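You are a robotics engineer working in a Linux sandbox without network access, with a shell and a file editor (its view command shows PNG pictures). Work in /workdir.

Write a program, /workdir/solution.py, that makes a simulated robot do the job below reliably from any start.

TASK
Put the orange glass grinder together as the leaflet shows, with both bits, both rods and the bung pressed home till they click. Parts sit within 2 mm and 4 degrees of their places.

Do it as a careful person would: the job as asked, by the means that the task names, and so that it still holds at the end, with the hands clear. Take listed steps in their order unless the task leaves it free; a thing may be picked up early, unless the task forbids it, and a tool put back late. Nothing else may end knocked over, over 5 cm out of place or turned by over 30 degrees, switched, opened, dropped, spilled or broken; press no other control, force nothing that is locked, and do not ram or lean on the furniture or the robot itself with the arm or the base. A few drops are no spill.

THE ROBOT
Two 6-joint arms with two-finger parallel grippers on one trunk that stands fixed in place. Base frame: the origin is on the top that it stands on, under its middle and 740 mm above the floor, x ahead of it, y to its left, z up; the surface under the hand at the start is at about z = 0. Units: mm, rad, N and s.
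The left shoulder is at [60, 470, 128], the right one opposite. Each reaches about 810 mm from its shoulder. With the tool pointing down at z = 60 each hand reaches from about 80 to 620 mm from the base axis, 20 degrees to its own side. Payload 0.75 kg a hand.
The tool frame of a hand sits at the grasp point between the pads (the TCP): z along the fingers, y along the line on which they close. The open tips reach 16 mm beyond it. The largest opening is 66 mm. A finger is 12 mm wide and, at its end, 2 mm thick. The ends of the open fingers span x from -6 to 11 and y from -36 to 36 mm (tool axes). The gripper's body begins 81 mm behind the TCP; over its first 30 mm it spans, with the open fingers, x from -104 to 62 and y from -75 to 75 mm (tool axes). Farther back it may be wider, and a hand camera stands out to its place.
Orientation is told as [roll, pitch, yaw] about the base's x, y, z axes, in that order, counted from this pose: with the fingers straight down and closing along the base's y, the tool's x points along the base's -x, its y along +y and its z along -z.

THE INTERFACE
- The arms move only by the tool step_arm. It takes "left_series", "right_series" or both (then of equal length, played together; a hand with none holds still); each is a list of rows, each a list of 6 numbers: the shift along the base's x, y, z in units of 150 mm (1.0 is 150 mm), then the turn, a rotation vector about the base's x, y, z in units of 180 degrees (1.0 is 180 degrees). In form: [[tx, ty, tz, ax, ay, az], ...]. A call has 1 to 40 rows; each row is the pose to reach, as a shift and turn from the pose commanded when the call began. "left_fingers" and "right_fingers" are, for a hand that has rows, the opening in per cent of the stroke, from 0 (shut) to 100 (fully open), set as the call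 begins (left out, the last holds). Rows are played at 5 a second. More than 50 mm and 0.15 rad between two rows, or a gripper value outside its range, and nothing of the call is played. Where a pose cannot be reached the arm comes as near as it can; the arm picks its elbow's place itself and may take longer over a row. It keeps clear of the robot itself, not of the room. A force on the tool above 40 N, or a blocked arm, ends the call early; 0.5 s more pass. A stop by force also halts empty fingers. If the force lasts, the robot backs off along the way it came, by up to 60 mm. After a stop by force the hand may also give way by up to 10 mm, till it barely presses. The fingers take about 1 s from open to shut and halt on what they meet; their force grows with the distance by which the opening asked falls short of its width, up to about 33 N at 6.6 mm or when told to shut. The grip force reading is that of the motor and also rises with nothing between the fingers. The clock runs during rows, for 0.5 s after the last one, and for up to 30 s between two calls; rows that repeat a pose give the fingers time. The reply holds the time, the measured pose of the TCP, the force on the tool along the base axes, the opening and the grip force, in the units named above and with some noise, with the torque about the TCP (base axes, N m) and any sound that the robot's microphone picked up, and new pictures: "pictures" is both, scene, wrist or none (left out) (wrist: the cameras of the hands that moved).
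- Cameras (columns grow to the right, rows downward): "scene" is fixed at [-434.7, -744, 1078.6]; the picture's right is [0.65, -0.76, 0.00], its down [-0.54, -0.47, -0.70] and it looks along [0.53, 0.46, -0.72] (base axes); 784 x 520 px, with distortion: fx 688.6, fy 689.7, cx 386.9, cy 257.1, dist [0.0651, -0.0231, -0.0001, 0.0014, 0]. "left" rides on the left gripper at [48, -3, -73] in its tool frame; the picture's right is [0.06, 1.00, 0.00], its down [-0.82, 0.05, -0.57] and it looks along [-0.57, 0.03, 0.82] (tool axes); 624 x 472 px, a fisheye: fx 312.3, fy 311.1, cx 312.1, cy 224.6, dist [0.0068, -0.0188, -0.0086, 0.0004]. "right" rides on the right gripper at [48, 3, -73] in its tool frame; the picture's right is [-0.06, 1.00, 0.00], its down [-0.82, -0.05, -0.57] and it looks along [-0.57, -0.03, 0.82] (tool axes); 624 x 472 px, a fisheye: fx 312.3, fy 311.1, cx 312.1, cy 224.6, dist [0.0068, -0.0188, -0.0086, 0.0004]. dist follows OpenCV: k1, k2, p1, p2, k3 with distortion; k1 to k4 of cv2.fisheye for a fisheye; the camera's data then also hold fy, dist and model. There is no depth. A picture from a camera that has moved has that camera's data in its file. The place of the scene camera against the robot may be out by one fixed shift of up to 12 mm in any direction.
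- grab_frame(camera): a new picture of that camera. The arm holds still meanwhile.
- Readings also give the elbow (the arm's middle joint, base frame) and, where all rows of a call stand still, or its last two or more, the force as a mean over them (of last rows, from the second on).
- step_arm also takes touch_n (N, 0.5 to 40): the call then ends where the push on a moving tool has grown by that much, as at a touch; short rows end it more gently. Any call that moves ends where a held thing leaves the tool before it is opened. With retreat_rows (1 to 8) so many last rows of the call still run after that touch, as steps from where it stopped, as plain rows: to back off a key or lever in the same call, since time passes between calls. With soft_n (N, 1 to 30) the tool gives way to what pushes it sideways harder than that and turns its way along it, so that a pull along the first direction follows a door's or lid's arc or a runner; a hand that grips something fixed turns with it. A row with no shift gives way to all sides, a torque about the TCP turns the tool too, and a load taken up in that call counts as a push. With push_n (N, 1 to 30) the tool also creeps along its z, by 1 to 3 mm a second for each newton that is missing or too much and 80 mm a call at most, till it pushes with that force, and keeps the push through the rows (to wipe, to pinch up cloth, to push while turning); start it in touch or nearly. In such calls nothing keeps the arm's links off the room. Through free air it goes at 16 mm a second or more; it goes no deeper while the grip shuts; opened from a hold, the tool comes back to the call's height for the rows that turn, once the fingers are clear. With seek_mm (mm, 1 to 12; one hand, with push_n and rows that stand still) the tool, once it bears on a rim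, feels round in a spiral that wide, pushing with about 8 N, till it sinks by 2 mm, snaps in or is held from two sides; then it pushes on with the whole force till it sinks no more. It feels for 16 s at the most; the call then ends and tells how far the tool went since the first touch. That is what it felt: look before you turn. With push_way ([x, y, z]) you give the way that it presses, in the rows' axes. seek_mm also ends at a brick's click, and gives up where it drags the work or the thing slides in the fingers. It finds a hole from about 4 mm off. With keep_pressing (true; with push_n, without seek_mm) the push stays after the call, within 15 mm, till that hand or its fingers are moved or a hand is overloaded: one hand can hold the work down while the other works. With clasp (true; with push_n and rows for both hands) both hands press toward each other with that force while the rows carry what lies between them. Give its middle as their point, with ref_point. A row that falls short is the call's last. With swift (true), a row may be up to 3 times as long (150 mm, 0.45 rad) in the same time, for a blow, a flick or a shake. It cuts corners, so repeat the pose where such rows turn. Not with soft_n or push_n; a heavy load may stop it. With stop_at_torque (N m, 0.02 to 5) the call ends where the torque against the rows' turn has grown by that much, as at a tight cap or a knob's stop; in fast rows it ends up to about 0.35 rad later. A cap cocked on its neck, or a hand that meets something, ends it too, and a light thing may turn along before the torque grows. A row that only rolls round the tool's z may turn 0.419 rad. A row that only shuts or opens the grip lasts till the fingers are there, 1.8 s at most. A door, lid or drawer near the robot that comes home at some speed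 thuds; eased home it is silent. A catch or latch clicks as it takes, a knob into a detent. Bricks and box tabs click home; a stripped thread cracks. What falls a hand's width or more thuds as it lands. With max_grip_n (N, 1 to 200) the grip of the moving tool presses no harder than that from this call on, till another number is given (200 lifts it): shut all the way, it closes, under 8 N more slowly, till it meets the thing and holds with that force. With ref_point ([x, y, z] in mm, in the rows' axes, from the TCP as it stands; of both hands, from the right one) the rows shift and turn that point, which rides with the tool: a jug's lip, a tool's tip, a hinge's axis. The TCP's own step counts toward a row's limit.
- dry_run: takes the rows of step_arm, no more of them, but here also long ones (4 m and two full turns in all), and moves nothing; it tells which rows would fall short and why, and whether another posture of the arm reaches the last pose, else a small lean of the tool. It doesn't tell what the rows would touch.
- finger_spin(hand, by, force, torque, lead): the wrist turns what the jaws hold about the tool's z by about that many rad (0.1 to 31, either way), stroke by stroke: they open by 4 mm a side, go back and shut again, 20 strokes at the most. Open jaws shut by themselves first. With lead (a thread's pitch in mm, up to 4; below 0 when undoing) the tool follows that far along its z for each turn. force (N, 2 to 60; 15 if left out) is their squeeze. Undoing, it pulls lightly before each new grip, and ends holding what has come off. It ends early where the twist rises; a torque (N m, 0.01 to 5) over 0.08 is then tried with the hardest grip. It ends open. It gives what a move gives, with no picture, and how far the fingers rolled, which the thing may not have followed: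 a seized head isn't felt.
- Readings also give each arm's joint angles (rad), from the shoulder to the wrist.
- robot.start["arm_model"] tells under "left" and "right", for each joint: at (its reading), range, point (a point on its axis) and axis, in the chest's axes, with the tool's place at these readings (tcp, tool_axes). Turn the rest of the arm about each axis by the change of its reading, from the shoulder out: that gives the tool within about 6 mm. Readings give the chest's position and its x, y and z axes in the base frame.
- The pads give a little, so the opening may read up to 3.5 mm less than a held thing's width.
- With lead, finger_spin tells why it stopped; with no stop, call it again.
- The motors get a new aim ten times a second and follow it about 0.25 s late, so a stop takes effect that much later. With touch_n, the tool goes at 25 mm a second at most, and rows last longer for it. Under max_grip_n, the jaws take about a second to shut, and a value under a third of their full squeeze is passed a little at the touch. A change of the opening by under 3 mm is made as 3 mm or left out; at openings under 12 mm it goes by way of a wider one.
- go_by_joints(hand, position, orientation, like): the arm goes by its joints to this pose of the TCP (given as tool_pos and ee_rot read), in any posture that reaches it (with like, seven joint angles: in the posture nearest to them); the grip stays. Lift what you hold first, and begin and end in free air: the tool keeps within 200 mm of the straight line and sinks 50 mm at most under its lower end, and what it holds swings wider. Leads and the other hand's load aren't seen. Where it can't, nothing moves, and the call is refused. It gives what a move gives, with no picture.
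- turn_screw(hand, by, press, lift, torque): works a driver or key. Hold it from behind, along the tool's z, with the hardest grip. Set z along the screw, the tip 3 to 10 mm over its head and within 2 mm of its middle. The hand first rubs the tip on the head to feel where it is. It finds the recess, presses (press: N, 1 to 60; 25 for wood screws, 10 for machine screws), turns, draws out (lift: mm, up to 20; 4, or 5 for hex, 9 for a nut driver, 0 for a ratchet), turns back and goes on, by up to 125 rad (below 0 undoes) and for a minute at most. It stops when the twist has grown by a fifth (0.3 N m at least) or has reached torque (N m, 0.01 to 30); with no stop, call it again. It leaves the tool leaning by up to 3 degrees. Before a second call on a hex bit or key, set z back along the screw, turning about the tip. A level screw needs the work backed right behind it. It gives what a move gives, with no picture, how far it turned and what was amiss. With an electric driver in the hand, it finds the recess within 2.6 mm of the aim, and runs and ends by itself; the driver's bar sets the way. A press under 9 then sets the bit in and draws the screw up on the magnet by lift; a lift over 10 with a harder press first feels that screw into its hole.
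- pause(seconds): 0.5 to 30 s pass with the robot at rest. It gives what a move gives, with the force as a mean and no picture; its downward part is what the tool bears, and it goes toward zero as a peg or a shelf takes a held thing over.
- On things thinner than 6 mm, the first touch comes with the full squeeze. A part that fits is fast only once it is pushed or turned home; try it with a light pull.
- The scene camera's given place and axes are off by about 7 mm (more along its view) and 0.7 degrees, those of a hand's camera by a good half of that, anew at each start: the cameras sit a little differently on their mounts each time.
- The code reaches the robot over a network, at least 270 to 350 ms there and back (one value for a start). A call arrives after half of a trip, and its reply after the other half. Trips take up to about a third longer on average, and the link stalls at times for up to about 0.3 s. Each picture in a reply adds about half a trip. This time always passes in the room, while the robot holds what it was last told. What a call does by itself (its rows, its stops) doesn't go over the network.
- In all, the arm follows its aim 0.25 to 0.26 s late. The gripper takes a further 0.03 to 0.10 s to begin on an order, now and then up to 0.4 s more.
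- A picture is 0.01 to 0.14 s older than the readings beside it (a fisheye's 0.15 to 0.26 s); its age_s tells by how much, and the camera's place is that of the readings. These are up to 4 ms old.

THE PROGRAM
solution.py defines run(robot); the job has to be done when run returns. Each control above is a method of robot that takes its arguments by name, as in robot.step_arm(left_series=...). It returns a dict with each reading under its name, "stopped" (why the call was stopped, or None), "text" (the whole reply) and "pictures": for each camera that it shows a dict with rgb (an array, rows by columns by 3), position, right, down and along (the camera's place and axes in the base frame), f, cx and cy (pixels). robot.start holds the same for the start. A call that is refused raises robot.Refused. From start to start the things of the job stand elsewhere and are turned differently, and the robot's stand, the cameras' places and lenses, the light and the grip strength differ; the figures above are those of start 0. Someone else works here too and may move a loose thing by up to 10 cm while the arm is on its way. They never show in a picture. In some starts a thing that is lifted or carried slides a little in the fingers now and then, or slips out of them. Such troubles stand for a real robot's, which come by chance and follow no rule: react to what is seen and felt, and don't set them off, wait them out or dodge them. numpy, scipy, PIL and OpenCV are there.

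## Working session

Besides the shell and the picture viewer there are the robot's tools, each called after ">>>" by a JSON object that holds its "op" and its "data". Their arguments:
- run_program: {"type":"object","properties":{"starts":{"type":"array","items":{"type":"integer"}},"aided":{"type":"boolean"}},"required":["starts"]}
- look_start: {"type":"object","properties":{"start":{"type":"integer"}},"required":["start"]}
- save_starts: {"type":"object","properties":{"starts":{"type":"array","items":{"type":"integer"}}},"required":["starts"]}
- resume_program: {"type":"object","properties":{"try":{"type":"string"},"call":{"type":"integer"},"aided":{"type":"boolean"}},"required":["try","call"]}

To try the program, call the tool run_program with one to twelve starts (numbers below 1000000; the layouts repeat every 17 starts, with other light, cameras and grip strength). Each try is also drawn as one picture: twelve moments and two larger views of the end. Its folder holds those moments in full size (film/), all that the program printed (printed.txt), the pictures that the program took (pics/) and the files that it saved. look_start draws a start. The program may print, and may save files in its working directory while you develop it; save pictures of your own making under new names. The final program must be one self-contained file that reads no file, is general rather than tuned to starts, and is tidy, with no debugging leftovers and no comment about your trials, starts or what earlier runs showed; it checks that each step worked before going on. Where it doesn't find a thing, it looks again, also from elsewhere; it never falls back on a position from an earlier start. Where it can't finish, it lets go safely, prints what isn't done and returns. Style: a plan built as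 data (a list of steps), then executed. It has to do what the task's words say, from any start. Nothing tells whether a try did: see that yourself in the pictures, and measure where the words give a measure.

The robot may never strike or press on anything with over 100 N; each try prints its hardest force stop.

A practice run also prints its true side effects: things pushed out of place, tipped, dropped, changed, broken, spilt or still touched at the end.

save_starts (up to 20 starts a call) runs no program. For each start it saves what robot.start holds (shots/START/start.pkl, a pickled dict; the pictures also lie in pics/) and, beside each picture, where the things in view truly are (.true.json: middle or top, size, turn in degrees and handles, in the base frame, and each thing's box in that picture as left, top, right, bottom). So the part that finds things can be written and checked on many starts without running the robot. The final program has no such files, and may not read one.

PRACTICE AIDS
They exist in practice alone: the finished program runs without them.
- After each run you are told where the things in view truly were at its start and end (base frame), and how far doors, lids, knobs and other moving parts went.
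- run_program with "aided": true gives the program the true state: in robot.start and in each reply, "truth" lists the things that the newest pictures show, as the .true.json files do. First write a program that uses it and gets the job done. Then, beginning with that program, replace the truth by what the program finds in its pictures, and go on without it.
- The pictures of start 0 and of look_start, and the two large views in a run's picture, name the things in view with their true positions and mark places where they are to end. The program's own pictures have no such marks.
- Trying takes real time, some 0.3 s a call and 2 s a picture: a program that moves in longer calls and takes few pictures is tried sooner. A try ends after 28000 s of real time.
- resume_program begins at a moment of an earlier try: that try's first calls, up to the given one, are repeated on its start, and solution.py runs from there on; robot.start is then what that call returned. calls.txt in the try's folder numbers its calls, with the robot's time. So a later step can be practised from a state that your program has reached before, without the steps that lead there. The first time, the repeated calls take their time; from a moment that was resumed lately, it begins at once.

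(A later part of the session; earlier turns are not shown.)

```bash
cd /workdir/dev; cat p55_view.py p60_room.py
```

```text
# ------------------------------------------------------------------ finding things in a picture

STILL = spread(0.1, 0.1, 0.15, 0.05, 0.05, 0.05)


class Sight:
    """How a thing expected at some pose, with that covariance, shows in a picture.

    Colours narrow down a vague pose before the edges are fitted. A thing that rides on another,
    or in a hand, mirrors what is near it; so its edges count for more than its colours.
    """

    def __init__(self, view, shape, T, covariance, others, parent=None):
        picture, self.fit, self.score, self.support, self.merit = view.picture, None, 0.0, 0.0, 0.0
        patch = Patch(picture, shape, T, others)
        self.distance = np.linalg.norm(apply(T, np.mean(shape.bounds, 0)))
        reach = np.ptp(shape.bounds, axis=0).max() / 2
        vague = np.sqrt(np.trace(covariance[:3, :3]) + reach ** 2 * np.trace(covariance[3:, 3:])) / self.distance > 0.016
        vague &= parent is None
        if vague and len(patch.points) > 30:
            patch = Patch(picture, shape, patch.search(covariance), others)
            patch = Patch(picture, shape, patch.search(covariance / 16, 4), others)
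        _, self.agreement, self.share = patch.rate()
        if not vague or self.share > 0.1 and self.agreement > 0.25:
            fit = functools.partial(Fit, picture, shape, others=others, parent=parent)
            self.fit = fit(patch.pose, covariance, slack=3.0 if vague else None)
            while shape.period and self.fit.support > 40 and self.fit.score < 0.76:  # a pattern nearly fits one period aside, too
                beside = [fit(self.fit.pose @ frame(shape.period * way), spread(1, 1, 1, 1, 1, 1)) for way in (EX, -EX, EY, -EY)]
                best = max(beside, key=lambda other: other.merit)
                if best.merit < self.fit.merit + 12:
                    break
                self.fit = best
            self.score, self.support, self.merit = self.fit.score, self.fit.support, self.fit.merit
            _, self.agreement, self.share = Patch(picture, shape, self.fit.pose, others).rate()
        pixels = np.median(np.ptp(shape.bounds, axis=0)) * picture.focal[0] / self.distance
        self.agreement = min(1.0, self.agreement * (1 + 6 / pixels))  # blur dulls the colours of what looks small
        self.worth = self.score * self.agreement
        self.good = self.support > 6 and self.score > 0.38 and self.agreement > 0.4 and self.worth > 0.24
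        self.good |= not vague and self.support > 10 and self.score > (0.34 if parent in HANDS else 0.44 if parent and reach < 20 else 0.52)


class View:
    """A picture of a hand's camera, held against the belief."""

    def __init__(self, belief, hand, picture):
        self.belief, self.hand, self.picture, self.camera = belief, hand, picture, hand + " camera"
        self.seen, self.hints = [], []

    def bodies(self, but=()):
        """The known things, as the camera should see them."""
        things = [(KINDS[name].shape, self.belief.where(name, self.camera)) for name in self.belief.things() if name not in but]
        return things + [(FIXED, inverse(self.belief.where(self.camera)))]

    def shows(self, name):
        """The share of the thing that should be in view."""
        return Patch(self.picture, KINDS[name].shape, self.belief.where(name, self.camera), self.bodies([name])).rate()[2]

    def sight(self, name, slack=0, start=np.zeros(6)):
        T, covariance = nudge(self.belief.where(name, self.camera), start), self.belief.doubt(name, self.camera)
        return Sight(self, KINDS[name].shape, T, covariance + self.blur(name) + slack, self.bodies([name]), self.belief.parent[name])

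    def blur(self, name):
        """What a fit is off by, beyond its own noise."""
        kind = KINDS[name]
        far = np.linalg.norm(apply(self.belief.where(name, self.camera), kind.middle)) / 100
        mm, degrees = 0.05 + 0.08 * far, 0.05 + 5 * far / kind.size.max()
        return spread(mm, mm, mm, degrees, degrees, degrees)

    def learn(self, name, sight, limit=60):
        """Takes a sight into the belief, unless it is poor or at odds with it."""
        if not sight.good:
            return False
        measured = (name, self.camera, sight.fit.pose, sight.fit.info, sight.fit.pull, self.blur(name))
        sight.surprise = self.belief.surprise(*measured)
        if sight.surprise < limit:
            self.belief.observe(*measured)
            self.belief.scores[name] = max(sight.score, self.belief.scores.get(name, 0))
        return sight.surprise < limit

    def blobs(self, kind, but):
        """Rays to spots of the thing's colours that nothing known accounts for, with the height of what lies under them."""
        picture, eye = self.picture, self.belief.where(self.camera)
        mask = (np.max([picture.likeness(c) for c in kind.colours], 0) > 0.5) & (picture.clear > 0)
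        v, u = (2 * i for i in np.nonzero(mask[::2, ::2]))
        rays = picture.rays(np.c_[u, v])
        down = rays @ eye[:3, :3].T
        ground = eye[:3, 3] - down * (eye[2, 3] / np.minimum(down[:, 2:], -1e-3))
        depth, _, colour = cast_all(self.bodies(but), rays, -3.0)
        alike = [NAMES.index(c) for c in kind.colours]
        keep = (np.abs(ground[:, :2] - (300, 0)) < (480, 700)).all(1) & ~np.isin(colour, alike)
        if "leaflet" in self.belief.things() and "leaflet" not in but:
            keep &= np.isinf(cast_all([(KINDS["leaflet"].shape, self.belief.where("leaflet", self.camera))], rays, -6.0)[0])
        mask = np.zeros((mask.shape[0] // 2 + 1, mask.shape[1] // 2 + 1), np.uint8)
        mask[v[keep] // 2, u[keep] // 2] = 1
        count, labels = cv2.connectedComponents(cv2.dilate(mask, np.ones((3, 3), np.uint8)))
        label, table, found = labels[v // 2, u // 2] * keep, picture.likeness("table")[::2, ::2] > 0.4, []
        for i in np.flatnonzero(np.bincount(label, minlength=count)[1:] > 2) + 1:
            ray, under = unit(rays[label == i].mean(0)), np.median(depth[label == i])
            slope = -(eye[2, :3] @ ray)
            height = max(0, eye[2, 3] - slope * under)
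            area = np.sum(label == i) * (2 * (eye[2, 3] - height) / slope / picture.focal[0]) ** 2
            blob = (labels == i).astype(np.uint8)[:table.shape[0], :table.shape[1]]
            ring = (cv2.dilate(blob, np.ones((5, 5), np.uint8)) > blob) & (picture.clear[::2, ::2] > 0)
            ratio = area / np.prod(np.sort(kind.size)[1:])
            if slope > 0.35 and 0.03 < ratio < 4 and (height > 0 or table[ring].sum() > 0.3 * ring.sum()):
                found.append((abs(np.log(ratio / 0.7)), ray, height))
        return [blob[1:] for blob in sorted(found, key=lambda blob: blob[0])[:4]]

    def attempt(self, shape, guess, covariance, but):
        self.belief.place("guess", guess, None, covariance)
        T, doubt = self.belief.where("guess", self.camera), self.belief.doubt("guess", self.camera)
        sight = Sight(self, shape, T, doubt + STILL, self.bodies(but))
        sight.guess, sight.covariance = guess, covariance
        sight.worth *= 1 if guess[2, 2] > 0.8 else 0.9 if guess[2, 2] > -0.8 else 0.85  # things mostly stand upright
        return sight

    def guesses(self, kind, shape, rest, ray, height, others):
        """Poses in which the thing would rest so with its middle near that ray, the likeliest first."""
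        eye, rated = self.belief.where(self.camera), []
        same = kind.repeats if abs(rest[2, 2]) > 0.99 else 1
        for yaw in np.arange(0, 360 / same, 22.5 if kind.size.max() > 100 else 30) if same else [0]:
            T = frame((0, 0, height), turn(EZ * yaw * DEG)) @ rest
            middle, way = apply(T, kind.middle), eye[:3, :3] @ ray
            T = frame(eye[:3, 3] + way * (middle[2] - eye[2, 3]) / way[2] - middle) @ T
            patch = Patch(self.picture, shape, inverse(eye) @ T, others)
            if kind.size.max() < 100 and len(patch.points) > 30:
                patch = Patch(self.picture, shape, patch.search(lying(T, 5, 10), 3), others)
            rated.append((patch.rate()[0], eye @ patch.pose))
        return [T for _, T in sorted(rated, key=lambda pair: -pair[0])]

    def examine(self, name, ray, height, but):
        """The best sight of the thing on that ray."""
        kind, others, sights = KINDS[name], self.bodies(but), []
        load = {rider: self.belief.where(rider, name)[:3, 3] for rider in self.belief.riders(name)}
        load = ON_STAND if name == "stand" and name not in self.belief.things() else load
        shape, mm = kind.shape.loaded([(KINDS[rider].shape, shift) for rider, shift in load.items()]), 0.15 * kind.size.max()
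        for rest in kind.rests:
            for T in self.guesses(kind, shape, rest, ray, height, others)[:2]:
                sights.append(self.attempt(shape, T, lying(T, mm, 14, height > 0), but))
        best, tested = max(sights, key=lambda sight: sight.worth), None
        while best.fit and kind.repeats == 1 and best is not tested and len(sights) < 11:
            found, tested = level(self.belief.where(self.camera) @ best.fit.pose, best.guess), best
            for quarter in range(1, 4) if kind.size[0] / kind.size[1] < 1.2 else [2]:
                T = found @ frame(rotation=turn(EZ * quarter * np.pi / 2))
                sights.append(self.attempt(shape, T, lying(T, 0.3 * mm, 3, height > 0), but))
            best = max(sights, key=lambda sight: sight.worth)
        return best

    def leaflet(self):
        """Sights of the leaflet, for which each orange picture on white is taken as its view from above."""
        picture, eye = self.picture, self.belief.where(self.camera)
        paper = cv2.blur(picture.likeness("white") * picture.clear, (51, 51)) > 0.3
        printed = cv2.blur(picture.likeness("orange") * picture.clear * paper, (9, 9)) > 0.12
        _, _, boxes, _ = cv2.connectedComponentsWithStats(printed.astype(np.uint8))
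        T = frame(rotation=turn(-EZ * np.pi / 2)) @ KINDS["leaflet"].rests[0]
        panel, sights = apply(T, (102, 0, 44)), []
        for box in sorted(boxes[1:], key=lambda box: -box[2] * box[3])[:8]:
            way = eye[:3, :3] @ picture.rays(box[:2] + box[2:4] / 2)
            if min(box[2:4]) > 22 and way[2] < -0.3:
                guess = frame(eye[:3, 3] + way * (panel[2] - eye[2, 3]) / way[2] - panel) @ T
                A = riding(frame((-102, 0, -44)))
                sights.append(self.attempt(KINDS["leaflet"].shape, guess, A @ lying(T, 8, 8) @ A.T + spread(1, 1, 1, 1, 0.3, 0.3), ["leaflet"]))
        return [sight for sight in sights if sight.support > 16]

    def find(self, name):
        """Looks all over the picture for the thing, and tells whether it was found. Spots that might be it are kept as hints."""
        b, kind, but = self.belief, KINDS[name], [name] + self.belief.riders(name)
        twins = [apply(b.where(n, self.camera), kind.middle) for n in b.things() if n != name and KINDS[n] is kind]
        sights = self.leaflet() if name == "leaflet" else []
        for ray, height in [] if name == "leaflet" else self.blobs(kind, but):
            sight = self.examine(name, ray, height, but)
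            self.hints.append((sight.worth + 0.3 * (height == 0), name, apply(sight.guess, kind.middle)))
            rivals = [n for n in KINDS if n != name and KINDS[n].colours is kind.colours is YELLOWS]
            if sight.good and all(self.examine(n, ray, height, but).worth < sight.worth for n in rivals):
                if all(angle_between(apply(sight.fit.pose, kind.middle), twin) * sight.distance > 15 for twin in twins):
                    sights.append(sight)
        if b.parent.get(name, "") is None and not b.riders(name) and self.shows(name) > 0.6:
            sights.append(self.attempt(kind.shape, b.where(name), lying(b.where(name), 2, 4), but))
            sights[-1].worth *= 1.1
        sights = [s for s in sights if s.good and s.worth > 0.28 and s.score > 0.44 and (name == "leaflet" or s.share > 0.6 and s.distance < 620)]
        if not sights:
            return False
        best = max(sights, key=lambda sight: sight.worth)
        T = level(self.belief.where(self.camera) @ best.fit.pose, best.guess)
        for rider, shift in ON_STAND.items() if name == "stand" and name not in self.belief.things() else ():
            self.belief.place(rider, frame(shift), name, spread(0.6, 0.6, 0.3, 1.5, 1.5, 0.5))
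        self.belief.place(name, T, None, best.covariance + lying(T, 60, 30) - lying(T, 0, 0))
        if not kind.repeats:  # a round thing's own turn means nothing, so it is kept from wandering
            self.belief.observe(name, None, T, np.diag([0, 0, 0, 0, 0, 1e6]))
        return self.learn(name, best, np.inf)

    def slacks(self, name):
        """Covariances of how the thing may have moved unseen, a little and a lot; in the fingers it slides down and swivels."""
        belief, parent = self.belief, self.belief.parent[name]
        if parent is None:
            return [lying(belief.where(name), 4, 4)]
        if name in belief.seated:
            return [belief.PLAY / 4]
        if parent not in HANDS:
            return [spread(1.5, 1.5, 1.5, 2, 2, 2), spread(4, 4, 4, 5, 5, 5)]
        A, down = riding(inverse(PAD) @ belief.pose[name]), np.r_[belief.where(parent)[2, :3] * (1, 0, 1), 0, 0, 0]
        return [A @ (spread(mm, 0.3, mm, 0.7, degrees, 0.7) + 16 * np.outer(down, down)) @ A.T for mm, degrees in ((1, 2), (2.5, 9))]

    def follow(self, name, least):
        """Learns from the thing if at least that share should be in view, and if it is about where it was.
        A held thing that fits worse than it did is looked for more widely."""
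        belief, held = self.belief, self.belief.parent[name] in HANDS
        T = belief.where(name, self.camera)
        if np.linalg.norm(T[:3, 3]) > 550 or self.shows(name) < least:
            return False
        first, slacks = self.sight(name), self.slacks(name)
        if first.score > 0.62 and not held and self.learn(name, first):
            return True
        worse = held and first.score < 0.87 * belief.scores.get(name, 0)
        for slack in slacks[1:] if worse else slacks:
            starts = [(slack, np.zeros(6))] + [(slack, start) for start in main_ways(slack) if not first.good]
            if worse:
                A = riding(inverse(PAD) @ belief.pose[name])
                starts += [(slacks[0], A[:, 4] * degrees * DEG) for degrees in range(-18, 19, 4)]
            rated = []
            for covariance, start in starts:
                sight = self.sight(name, covariance, start)
                moved = offset(T, sight.fit.pose) if sight.fit else start
                rated.append((sight.merit - 0.4 * moved @ np.linalg.solve(slack + self.blur(name), moved), sight))
            merit, second = max(rated, key=lambda pair: pair[0])
            if merit < first.merit + 1.5 + 0.03 * first.support and self.learn(name, first, 30):
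                return True
            if second.good and second.score > 0.45:
                belief.loosen(name, slack)
                return self.learn(name, second)
        return False


def main_ways(covariance):
    """The three largest moves that the covariance makes likely, either way."""
    scale = np.array([1, 1, 1, 30, 30, 30])
    sizes, ways = np.linalg.eigh(covariance * np.outer(scale, scale))
    ways = (1.5 * ways * np.sqrt(np.abs(sizes))).T[3:] / scale
    return np.vstack([ways, -ways])


def lying(T, mm, degrees, askew=False):
    """Covariance of a thing at T that may be shifted and turned on a level top."""
    A = riding(frame(rotation=T[:3, :3]))
    return A @ (spread(mm, mm, 3, 6, 6, degrees) if askew else spread(mm, mm, 0.2, 0.15, 0.15, degrees)) @ A.T


def level(T, like):
    """The pose nearest to T that rests as `like` does."""
    R = T[:3, :3] @ like[:3, :3].T
    return frame((*T[:2, 3], like[2, 3]), turn(EZ * np.arctan2(R[1, 0] - R[0, 1], R[0, 0] + R[1, 1])) @ like[:3, :3])


# ------------------------------------------------------------------ keeping clear of things

def finger_span(z):
    """From where to where a finger reaches along the tool's x."""
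    return max(-2 - 0.37 * (16 - z), -30), min(8 + 0.19 * (16 - z) + 0.35 * max(0, -25 - z), 28)


def pad_edges(opening):
    """Points along the edges of the fingers' inner faces, as spheres of no size."""
    return np.array([(x, side * opening / 2, z, 0) for z in range(16, -30, -3) for x in finger_span(z) for side in (1, -1)])


def hand_spheres(opening):
    """The gripper as spheres (x, y, z, radius) in tool axes, the roomier the farther from the tips."""
    spheres = []
    for z in (15, 11, 6, 0, -7, -15, -25, -37, -50, -66):
        thick, (far, near) = min(2 + 0.4 * (15 - z), 26), finger_span(z)
        for x in np.linspace(far + thick / 2, near - thick / 2, 3):
            spheres += [(x, side * (opening + thick) / 2, z, thick / 2 + 0.03 * (15 - z)) for side in (1, -1)]
    for x, y, z in itertools.product(np.linspace(-88, 46, 7), np.linspace(-59, 59, 6), (-97, -130)):
        spheres.append((x, y, z, 23))
    return np.array(spheres + [(54, 0, -84, 26), (0, 0, -165, 55)])


def body_spheres(shape):
    """A held thing as spheres that fill the box round it."""
    low, high = shape.bounds
    radius = min(high - low) / 2
    axes = [np.linspace(a + radius, b - radius, int(np.ceil((b - a - 2 * radius) / 14)) + 1) for a, b in zip(low, high)]
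    return np.array([(*p, radius) for p in itertools.product(*axes)])


class Room:
    """What an arm has to keep clear of: the table, the robot itself, and things as (shape, pose) pairs."""

    def __init__(self, belief, hand, things, other_arm=np.zeros((0, 4))):
        self.belief, self.hand, self.balls = belief, hand, other_arm
        self.things = [(shape, inverse(T), *shape.bounds) for shape, T in things + [(FIXED, np.eye(4))]]

    def gaps(self, points, radii):
        """The free room round spheres, up to 40 mm."""
        flat, radii = points.reshape(-1, 3), np.broadcast_to(radii, points.shape[:-1]).ravel()
        gaps = np.minimum(flat[:, 2] - radii, 40)
        for shape, back, low, high in self.things:
            local = apply(back, flat)
            near = np.flatnonzero(np.maximum(low - local, local - high).max(1) < gaps + radii)
            gaps[near] = np.minimum(gaps[near], shape.distance(local[near]) - radii[near])
        for ball in self.balls:
            gaps = np.minimum(gaps, np.linalg.norm(flat - ball[:3], axis=1) - ball[3] - radii)
        return gaps.reshape(points.shape[:-1])

    def clearance(self, q, spheres):
        """The least free room round the arm and these spheres on its tool, for each row of joint angles."""
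        elbow, wrist, T = self.belief.links_at(self.hand, q)
        forearm = wrist[:, None] + np.linspace(0, 1, 5)[:, None] * (elbow - wrist)[:, None]
        points = spheres[:, :3] @ T[:, :3, :3].transpose(0, 2, 1) + T[:, None, :3, 3]
        return self.gaps(np.concatenate([points, forearm], 1), np.r_[spheres[:, 3], [55] * 5]).min(1)

    @staticmethod
    def detours(start, goal):
        """Corners for a way from start to goal: first the plain ones, then ones drawn at random."""
        up, rng = np.array([0, -1, 0, 0, 1, 0.0]), np.random.default_rng(0)
        for a, b in sorted(itertools.product((0, 0.08, 0.16, 0.3, 0.5), repeat=2), key=sum):
            yield [start + a * up, goal + b * up]
        for (reach, height, lean), a in itertools.product(((300, 300, 0), (200, 300, 0), (420, 330, 15), (200, 380, 5)), (0, 0.1)):
            yield [start + a * up, *[np.r_[q[0], over(0, reach, height, lean)[1:5], q[5]] for q in (start, goal)], goal + a * up]
        for _ in range(250):
            high = over(0, rng.uniform(200, 450), rng.uniform(230, 380), rng.uniform(0, 25))
            high[0] = start[0] + rng.random() * (goal[0] - start[0]) + rng.normal(0, 0.35)
            a, b = rng.choice((0, 0.08, 0.16, 0.3), 2)
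            yield [start + a * up, np.r_[high[:5], start[5]], np.r_[high[:5], goal[5]], goal + b * up]

    def route(self, start, goal, spheres):
        """A path of joint angles that keeps clear of things, or None."""
        ends = self.clearance(np.array([start, goal]), spheres)
        low, high = np.minimum(LOW + 0.12, np.minimum(start, goal)), np.maximum(HIGH - 0.12, np.maximum(start, goal))
        best = (-np.inf, None)
        for count, detour in enumerate(self.detours(start, goal)):
            corners = [start, *np.clip(detour, low, high), goal]
            path = np.vstack([[start]] + [np.linspace(a, b, int(np.linalg.norm((b - a) * MM_PER_RAD) / 14) + 2)[1:]
                                          for a, b in zip(corners, corners[1:]) if np.any(a != b)])
            gone = np.r_[0, np.cumsum(np.linalg.norm(np.diff(path, axis=0) * MM_PER_RAD, axis=1))]
            wanted = np.minimum(35, np.minimum(ends[0] - 1 + 0.2 * gone, ends[1] - 1 + 0.2 * (gone[-1] - gone)))
            clearance = self.clearance(path, spheres)
            spare = np.min(clearance - wanted)
            if spare > best[0] and clearance.min() > min(*ends, 12) - 4:
                best = (spare, path)
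            if best[0] >= -0.1 * max(0, count - 30):
                break
        return best[1]


def strain(q):
    """How ill postures suit the arm; infinite where it cannot take them."""
    margin = np.minimum(q - LOW, HIGH - q)
    cost = 8 * np.maximum(0, 0.45 - margin[..., 2]) ** 2 + 6 * np.maximum(0, 0.7 - margin[..., 4]) ** 2
    cost += 0.1 * q[..., 3] ** 2 + 0.02 * q[..., 5] ** 2 + 0.5 * np.maximum(0, 0.5 - margin[..., 5])
    return np.where((margin > [0.1, 0.1, 0.2, 0.6, 0.08, 0.15]).all(-1) & (q[..., 4] > 0.25), cost, np.inf)


def paced(path, pace=42):
    """Rows along a path, so many mm apart, eased in and out."""
    steps = np.abs(np.diff(path, axis=0))
    steps = np.maximum(np.linalg.norm(steps * MM_PER_RAD, axis=1), steps[:, 3:].max(1) * 330)
    gone = np.r_[0, np.cumsum(steps + 1e-9)]
    speeds = np.ones(int(gone[-1] / pace) + 3)
    speeds[0], speeds[-2:] = 0.5, (0.6, 0.25)
    marks = np.cumsum(speeds) / speeds.sum() * gone[-1]
    return np.stack([np.interp(marks, gone, column) for column in path.T], 1)
```

```bash
cd /workdir/dev; cat p70_rig.py p75_grips.py
```

```text
# ------------------------------------------------------------------ moving and looking

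PARKED = over(0, 230, 320)
LOOKOUTS = [(40, 200, 0), (55, 400, 0), (95, 200, 0), (10, 400, 0), (35, 350, 20), (-15, 200, 0), (75, 330, 0)]  # waist, reach, lean


class Trouble(Exception):
    """Something went otherwise than meant."""


def raised(T, height):
    return frame(EZ * height) @ T


def steering(T, goal):
    """A small shift (x, y, turn about z) that takes a frame most of the way to a pose near it."""
    error = (np.kron(np.eye(2), T[:3, :3]) @ offset(T, goal))[[0, 1, 5]]
    return np.clip(0.75 * error, (-2, -2, -0.01), (2, 2, 0.01))


class Rig:
    """The arms and their cameras, with all that is believed about the table."""

    def __init__(self, robot):
        self.robot, self.arms = robot, {hand: Arm(robot, hand) for hand in HANDS}
        self.belief = Belief(self.arms.values())
        self.table, self.shunned = {hand: [] for hand in HANDS}, {hand: [] for hand in HANDS}
        self.widths, self.pictures, self.twists = {}, {}, itertools.cycle((0, 0.5, -0.5))
        self.fast, self.done = set(), set()  # the parts that have clicked, and those that were seen to sit well
        for hand, arm in self.arms.items():
            mount = camera_mount([Picture(robot.start["pictures"][hand])], arm.side, arm.opening)
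            self.belief.place(hand + " camera", mount, hand, spread(0.3, 0.3, 0.3, 0.2, 0.2, 0.2))

    def held(self, hand):
        return next((name for name in self.belief.things() if self.belief.parent[name] == hand), None)

    def holder(self, name):
        parent = self.belief.parent.get(name)
        return parent if parent in HANDS else None

    @staticmethod
    def nearer_hand(spot):
        return HANDS[int(spot[1] < 0)]

    def room(self, hand, but=(), extra=(), alone=False):
        """What the hand has to keep clear of; if alone, the other arm counts as parked."""
        other = HANDS[hand == "left"]
        elbow, wrist, T = self.belief.links_at(other, PARKED if alone else self.arms[other].joints)
        balls = [(*p, 55) for p in np.linspace(elbow, wrist, 5)] + [(*apply(T, (-20, 0, -125)), 115), (*apply(T, (0, 0, -35)), 62)]
        things = [(KINDS[name].shape, self.belief.where(name)) for name in self.belief.things()
                  if name not in but and name != self.held(hand)]
        return Room(self.belief, hand, things + list(extra), np.array(balls))

    def spheres(self, hand, opening=0):
        """The hand and what it holds, as spheres in the tool's axes."""
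        spheres, name = hand_spheres(max(opening, self.arms[hand].opening)), self.held(hand)
        if name:
            body = body_spheres(KINDS[name].shape)
            spheres = np.vstack([spheres, np.c_[apply(self.belief.where(name, hand), body[:, :3]), body[:, 3]]])
        return spheres

    def update(self, hand):
        """Takes in the arm's readings, and what was heard of the thing that it holds."""
        arm = self.arms[hand]
        self.belief.track(arm)
        while arm.heard:
            sound = arm.heard.pop(0)
            if "pop" in sound:
                self.fast.discard(self.held(hand))
            if "snap" in sound or "click" in sound:
                self.fast.add(self.held(hand))

    def follow(self, hand, path, **options):
        """Moves along the path of joint angles."""
        self.arms[hand].regain_aim()
        stopped = self.arms[hand].follow(path, **options)
        self.update(hand)
        if stopped:
            raise Trouble(stopped)

    def play(self, hand, steps, **options):
        """Plays small steps of the joints from the present aim."""
        arm = self.arms[hand]
        stopped = arm.send(arm.aim + steps, **options)
        self.update(hand)
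        return stopped

    def hold(self, hand, rows, **options):
        return self.play(hand, np.zeros((rows, 6)), **options)

    def ease(self, hand):
        """Takes the strain off the joints, so that the hand neither presses nor springs away when it lets go."""
        self.arms[hand].lose_aim()
        self.arms[hand].regain_aim()
        self.update(hand)
        self.belief.loosen(hand, self.belief.BEND / 2)

    def go(self, hand, goal, opening=None):
        """Travels through free air to these joint angles."""
        if np.abs(goal - self.arms[hand].joints).max() > 0.04:
            path = self.room(hand).route(self.arms[hand].joints, goal, self.spheres(hand, opening or 0))
            if path is None:
                raise Trouble(f"the {hand} arm has no free way")
            self.follow(hand, paced(path, 30 if self.held(hand) else 42), opening=opening)
        elif opening is not None:
            self.hold(hand, 4, opening=opening)

    def slide(self, hand, name, pose, pace=6.0):
        """Moves the hand, or what it holds, straight to a pose at so many mm a row."""
        start = self.belief.where(name)
        d = offset(start, pose)
        rows = int(max(np.linalg.norm(d[:3]), 100 * np.linalg.norm(d[3:])) / pace) + 1
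        poses = np.array([nudge(start, share * d) for share in np.r_[np.arange(1, rows) / (rows - 0.6), 1]])
        path = self.belief.joints_for(hand, poses @ self.belief.where(hand, name))
        if np.any((path < LOW) | (path > HIGH)) or np.abs(np.diff(np.vstack([self.arms[hand].joints, path]), axis=0)).max() > 0.4:
            raise Trouble(f"the {hand} arm can't go straight there")
        self.follow(hand, path)

    def lift(self, hand, height):
        self.slide(hand, hand, raised(self.belief.where(hand), height))

    def miss(self, name, pose):
        """How far the frame is from a pose: sideways and upward in mm, and turned in degrees."""
        T = self.belief.where(name)
        return np.linalg.norm((T - pose)[:2, 3]), (T - pose)[2, 3], np.linalg.norm(offset(T, pose)[3:]) / DEG

    def steps(self, hand, name, shifts, drop=0.0, push=0.0):
        """Turns of the aim that shift the frame by (x, y, turn about z), let it down by so many mm and make it press
        straight down with so many N more. The shoulder and the elbow stick most, so they have no part in the shift."""
        b, fine = self.belief, [0, 3, 4, 5]
        rates = np.kron(np.eye(2), b.where(name)[:3, :3]) @ riding(b.where(name, hand)) @ jacobian(self.arms[hand].joints)
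        weights = np.array([1, 1, 0.3, 30, 30, KINDS[name].size.max() / 2 if name in KINDS and KINDS[name].repeats else 10])
        steer = np.zeros((6, 6))
        steer[fine] = np.linalg.pinv(weights[:, None] * rates[:, fine], rcond=0.005) * weights
        return shifts @ steer[:, [0, 1, 5]].T + np.linalg.solve(rates, -drop * np.eye(6)[2]) - push * rates[2] / STIFFNESS

    def lower(self, hand, name, pose, within=None):
        """After a move downward: lets the hand, or what it holds, on down to a pose in small steps, steering
        it to within so many mm if that is asked. Tells whether it got there before something bore it."""
        lost = waits = 0
        while lost < (0.5 if self.arms[hand].force[2] > 9 else 4.5):
            sideways, height, _ = self.miss(name, pose)
            if height < 1 and (within is None or sideways < within or waits > 5):
                return True
            drop = 0 if height < 1 else min(height, np.clip(height / 4, 2.5, 7))
            step = self.steps(hand, name, steering(self.belief.where(name), pose) * (within is not None), drop)
            stopped = self.play(hand, np.array([step, step]))
            if stopped:
                raise Trouble(stopped)
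            lost, waits = max(0, lost + 0.7 * drop - (height - self.miss(name, pose)[1])), waits + (drop == 0)
        return False

    def close_in(self, hand, name, goal, top, last, look):
        """From the top height over a goal, comes down by sight till the hand, or what it holds, stands true at the last."""
        look()
        for start in ((top + last) / 2, last + 14, last + 14):
            for height in (start, last):
                fall = self.miss(name, raised(goal(), height))[1]
                self.slide(hand, name, raised(goal(), height))
                look()
            sideways, height, turned = self.miss(name, raised(goal(), last))
            print("   close", name, np.round((fall, sideways, height, turned), 2))  #D
            if fall > 4 and sideways < 3.5 and height > -5 and turned < 1.5:
                break

    def view(self, hand):
        """A new picture, with its colours set right by those of the table."""
        data = self.robot.grab_frame(camera=hand)["pictures"][hand]
        if len(self.table[hand]) < 4:
            rgb = np.asarray(data["rgb"], float).reshape(-1, 3)[::7]
            self.table[hand].append(rgb[(rgb[:, 1] > 1.2 * rgb[:, 0] + 3) & (rgb[:, 2] > 1.15 * rgb[:, 0])])
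        picture = Picture(data, COLOURS["table"][:3] / np.median(np.vstack(self.table[hand]), 0))
        opening = self.widths[hand] if self.held(hand) else self.arms[hand].opening
        mask_fingers(picture, self.belief.pose[hand + " camera"], opening)
        self.pictures[hand] = picture
        return View(self.belief, hand, picture)

    def look(self, hand, wanted=()):
        """Takes a picture and learns from the wanted things and from the large ones near by."""
        view = self.view(hand)
        marks = [name for name in ("base", "grid", "pan", "stand") if name in self.belief.things() and name not in wanted]
        view.seen = [name for name in marks + list(wanted) if view.follow(name, 0.01 if name in wanted else 0.3)]
        return view

    def survey(self, wanted):
        """Looks over the table from ever more places till the wanted things are found anew, and then closely
        at the spots that might be them. Tells what is still missing."""
        missing, hints, twist = [name for name in KINDS if name in wanted], [], next(self.twists) * np.eye(6)[5]

        def scan(hand, q):
            self.go(hand, q, None if self.held(hand) else 66)
            view = self.look(hand)
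            missing[:] = [name for name in missing if not view.find(name)]
            return view.hints

        self.park()
        for (waist, reach, lean), (hand, arm) in itertools.product(LOOKOUTS, self.arms.items()):
            if missing:
                hints += scan(hand, over(-arm.side * waist, reach, 320, lean) + twist)
                if reach > 250:
                    self.go(hand, PARKED)
        visited = []
        for _, name, spot in sorted(hints, key=lambda hint: -hint[0]):
            if name in missing and len(visited) < 6 and all(np.linalg.norm(spot - other) > 50 for other in visited):
                hand = self.nearer_hand(spot)
                self.park(but=hand)
                q = self.viewpoint(hand, name, 170, PARKED, [], spot)
                if q is not None:
                    visited.append(spot)
                    scan(hand, q)
        self.park()
        return missing

    def park(self, but=None):
        for hand in HANDS:
            if hand != but:
                self.go(hand, PARKED)

    def viewpoint(self, hand, name, distance, near, used, spot=None):
        """Joint angles with a free view of the thing, or of the spot where it might be; near to some and unlike those used."""
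        b, room = self.belief, self.room(hand)
        spot, mount = apply(b.where(name), KINDS[name].middle) if spot is None else spot, b.pose[hand + " camera"]
        aimed = inverse(frame(apply(mount, (distance + 0.6 * KINDS[name].size.max()) * np.array([0, -0.27, 0.96]))))
        tools = np.array([frame(spot, turn(EZ * heading * DEG) @ turn(-EY * lean * DEG) @ DOWN) @ aimed
                          for heading, lean in itertools.product(range(0, 360, 15), (0, 15, 30, 45))])
        q, eyes = b.joints_for(hand, tools), (tools @ mount)[:, :3, 3]
        cost = strain(q) + 0.3 * np.abs(q - near).sum(1) + np.abs(tools[:, 2, 2] + 0.96)
        cost += np.where(room.clearance(q, self.spheres(hand, 66)) > 25, 0, np.inf)
        between = eyes[:, None] + np.linspace(0, 0.9, 16)[:, None] * (spot - eyes)[:, None]
        cost += 0.5 * np.maximum(0, 8 - self.room(hand, [name] + b.riders(name)).gaps(between, 0).min(1))
        for other in used:
            cost += 3 * np.exp(-np.sum((q - other) ** 2, 1))
        return q[cost.argmin()] if np.isfinite(cost.min()) else None

    def vantage(self, hand, name, tool):
        """Joint angles that put the tool as near that pose as gives a fair view of the thing past what the hand holds."""
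        b, held, rated = self.belief, self.held(hand), []
        shifts = np.array(list(itertools.product(range(-120, 121, 30), range(-120, 121, 30), (0, 40))))
        tools = np.array([frame(shift) @ tool for shift in shifts])
        q = b.joints_for(hand, tools)
        costs = np.linalg.norm(shifts, axis=1) / 200 + 0.2 * strain(q)
        costs += np.where(self.room(hand).clearance(q, self.spheres(hand)) > np.where(shifts.any(1), 15, -np.inf), 0, np.inf)
        for i in np.argsort(costs):
            if rated and costs[i] >= min(rated)[0]:
                break
            back = inverse(tools[i] @ b.pose[hand + " camera"])
            load = [(KINDS[held].shape, b.where(held, hand + " camera"))]
            share = Patch(self.pictures[hand], KINDS[name].shape, back @ b.where(name), load).rate()[2]
            rated.append((costs[i] + 3 * max(0, 0.4 - share), i))
        return q[min(rated)[1]]

    def locate(self, hand, name, near=None):
        """Takes a close look at the thing, from near these joint angles; if it is no longer there, looks for it from elsewhere."""
        self.park(but=hand)
        b, used, near = self.belief, [], self.arms[hand].joints if near is None else near
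        for attempt, distance in enumerate((150, 190, 280, 170, 230)):
            under = next((thing for thing in ("base", "stand") if name in b.riders(thing)), None)
            if attempt == 3 and self.survey([under if under == "stand" else name]):
                raise Trouble(f"can't find the {name}")
            q = self.viewpoint(hand, name, distance, near, used + self.shunned[hand])
            if q is None:
                continue
            used.append(q)
            self.go(hand, q, None if self.held(hand) else 66)
            before, view = b.where(name), self.look(hand, [name] if under else [])
            found = name in view.seen if under else view.find(name) or name in view.seen
            if found or under and (view.find(under) and view.follow(name, 0.01) or view.find(name)):
                if distance < 200 and np.linalg.norm((b.where(name) - before)[:3, 3]) < 40:
                    return
                used = []
        if used:
            raise Trouble(f"can't get a close look at the {name}")


# ------------------------------------------------------------------ choosing how to take hold

class Grips:
    """The ways to hold a thing, as tool poses in its axes: one row for each way, one column for
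    each turn of the thing that leaves it looking the same."""

    def __init__(self, kind, width, spots, headings, best_tilt=0, force=200):
        self.width, self.force, self.opening = width, force, min(width + 15, 66)
        self.turns = np.array([frame(rotation=turn(EZ * a)) for a in np.linspace(0, 2 * np.pi, kind.repeats or 24, endpoint=False)])
        ways = list(itertools.product(spots, headings, [*np.arange(-60, 61, 7.5), -75, 75, -90, 90, -135, 135]))
        self.tools = np.array([self.turns @ frame(spot[:3], turn(EZ * heading * DEG) @ turn(EY * tilt * DEG) @ DOWN) @ inverse(PAD)
                               for spot, heading, tilt in ways])
        self.cost = np.array([spot[3] + 0.8 * ((tilt - best_tilt) / 45) ** 2 + 0.02 * bool(best_tilt) * max(0, tilt + 8) for spot, _, tilt in ways])
        self.narrowest = max(width - 5, 0.4 * width)


# Spots are x, y, z and how much worse they hold than the best one. A tilt below zero shows the camera a thing's side.
GRIPS = {
    "pan": Grips(KINDS["pan"], 2.75, [(0, 66.5, 14, 0), (0, -66.5, 14, 0)], (0, 180)),
    "grid": Grips(KINDS["grid"], 3.2, [(61.2, 0, 14, 0), (-61.2, 0, 14, 0)], (90, 270)),
    "bung": Grips(KINDS["bung"], 22, [(0, 0, 14.5, 0), (0, 0, 16.5, 0.3), (0, 0, 10, 2)], (0,), -10, force=18),
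    "sponge": Grips(KINDS["sponge"], 26, [(0, 0, 36, 0)], (90,), force=10),
    "large bit": Grips(KINDS["large bit"], 19, [(0, 0, 13, 0), (0, 0, 16, 0.1)], (0,), -10),
    "small bit": Grips(KINDS["small bit"], 14, [(0, 0, 7.5, 0), (0, 0, 9.5, 0.2)], (0,), -10),
    "first rod": Grips(ROD, 10, [(0, 0, 33, 0), (0, 0, 48, 0.3), (0, 0, 64, 0.6)], (0,), -20),
    "shield": Grips(KINDS["shield"], 5, [(0, 0, 93, 0), (25, 0, 93, 0.3), (-25, 0, 93, 0.3)], (0,)),
}
GRIPS["second rod"] = GRIPS["first rod"]


def grip_costs(rig, hand, name, pose, tools, rise):
    """For each of these ways to hold the thing at that pose and to rise from there: its cost and its best turn."""
    b, grips, tools = rig.belief, GRIPS[name], pose @ tools
    low, high = b.joints_for(hand, tools), b.joints_for(hand, raised(tools, rise))
    cost = np.maximum(strain(low), strain(high)) + np.where(np.abs(high - low).max(-1) < 1.0, 0, np.inf)
    for q in rig.shunned[hand]:
        cost += 0.1 + 0.4 * np.exp(-4 * np.sum((low - q) ** 2, -1))
    able = np.isfinite(cost) & (tools[..., 2, 2] < -0.4)
    cost[~able] = np.inf
    if able.any():
        spheres, room = hand_spheres(grips.opening), rig.room(hand, [name], [(KINDS[name].shape, pose)], alone=True)
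        stages = [low[able] + share * (high - low)[able] for share in (0, 0.15, 0.5)]
        near, far = (np.min([room.clearance(q, spheres[part]) for q in stages], 0) for part in (spheres[:, 2] > -10, spheres[:, 2] <= -10))
        others = rig.room(hand, [name], alone=True)
        near = np.minimum(near, others.clearance(low[able], pad_edges(grips.width)))
        sight = np.linspace(b.pose[hand + " camera"][:, 3], PAD[:, 3], 16)[:-3] @ tools[able][:, :3].transpose(0, 2, 1)
        cost[able] += np.clip(0.25 * (6 - others.gaps(sight, 0).min(1)), 0, 1.5)
        cost[able] += 0.1 * np.maximum(0, 3.5 - near) ** 2 + 0.04 * np.maximum(0, 5 - far) ** 2 + 3 * np.maximum(0, 0.5 - np.minimum(near, far))
        cost[able] += np.where(np.minimum(near, far) > -3, 0, np.inf)
    return cost.min(1), cost.argmin(1)


# A hand holds a thing with that grip and takes it to a stopover on the table or, if there is none, to its seat;
# there it has that spin about its own axis.
Carry = collections.namedtuple("Carry", "cost hand grip spin stopover")


def best_carry(rig, name, start, goal, rise, stopover=False, favoured=None):
    """The best carry from one pose to another; with no start, that of the hand which holds the thing now."""
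    grips, carries = GRIPS[name], []
    for hand in [rig.holder(name)] if start is None else HANDS:
        if start is None:
            tools, costs, first = (grips.turns @ rig.belief.where(hand, name))[None], 0, [0]
        else:
            costs, first = grip_costs(rig, hand, name, start, grips.tools, rise)
            able = np.isfinite(costs)
            tools, costs, first = grips.tools[able], (costs + grips.cost - 0.3 * (hand == favoured))[able], first[able]
        if len(tools):
            more, last = grip_costs(rig, hand, name, goal, tools, rise)
            way = np.argmin(costs + more)
            grip = tools[way, first[way]]
            carries.append(Carry((costs + more)[way], hand, grip, tools[way, last[way]] @ inverse(grip), goal if stopover else None))
    return min(carries, key=lambda carry: carry.cost, default=Carry(np.inf, *[None] * 4))


def stopovers(rig, name):
    """Poses in which the thing could be set down on free spots of the table, upright or on its side."""
    kind, chosen = KINDS[name], []
    spots = np.array(list(itertools.product(range(80, 461, 20), range(-400, 401, 20), [10.0])))
    free = np.min([shape.distance(apply(back, spots)) for shape, back, *_ in rig.room("left", [name]).things], 0)
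    free -= np.linalg.norm(kind.size[:2]) / 2
    for i in np.argsort(np.hypot(spots[:, 0] - 200, spots[:, 1]) - 3 * np.minimum(free, 70)):
        if free[i] > 20 and len(chosen) < 5 and all(np.linalg.norm(spots[i] - spot) > 110 for spot in chosen):
            chosen.append(spots[i])
    rests = kind.rests[:1]
    if rig.holder(name) or rig.belief.where(name)[2, 2] < 0.3:
        rests += [rest for rest in kind.rests if abs(rest[2, 2]) < 0.1][:1]
    for rest, spot in itertools.product(rests, chosen):
        for yaw in np.arange(0, 360, 45) if rest[2, 2] < 0.9 else np.arange(0, 360 / kind.repeats, 30) if kind.repeats else [0]:
            yield frame(spot * (1, 1, 0), turn(EZ * yaw * DEG)) @ rest


def plan_carry(rig, name, seat, rise, favoured=None):
    """How to get the thing to its seat: with one grip if that goes well, or else by way of the table.
    With no seat, it is to be set down. The cost is infinite where there is no way."""
    start = None if rig.holder(name) else rig.belief.where(name)
    best = Carry(np.inf, *[None] * 4) if seat is None else best_carry(rig, name, start, seat, rise, False, favoured)
    for pose in stopovers(rig, name) if best.cost > (5 if start is None else 3.5) else ():
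        first = best_carry(rig, name, start, raised(pose, 10 * (start is None)), rise, True, favoured)
        if first.cost + 1.5 < best.cost:
            onward = 3 * (1 - pose[2, 2]) if seat is None else min(20, best_carry(rig, name, pose, seat, rise).cost)
            best = min(best, first._replace(cost=first.cost + 1.5 + onward), key=lambda carry: carry.cost)
    return best
```

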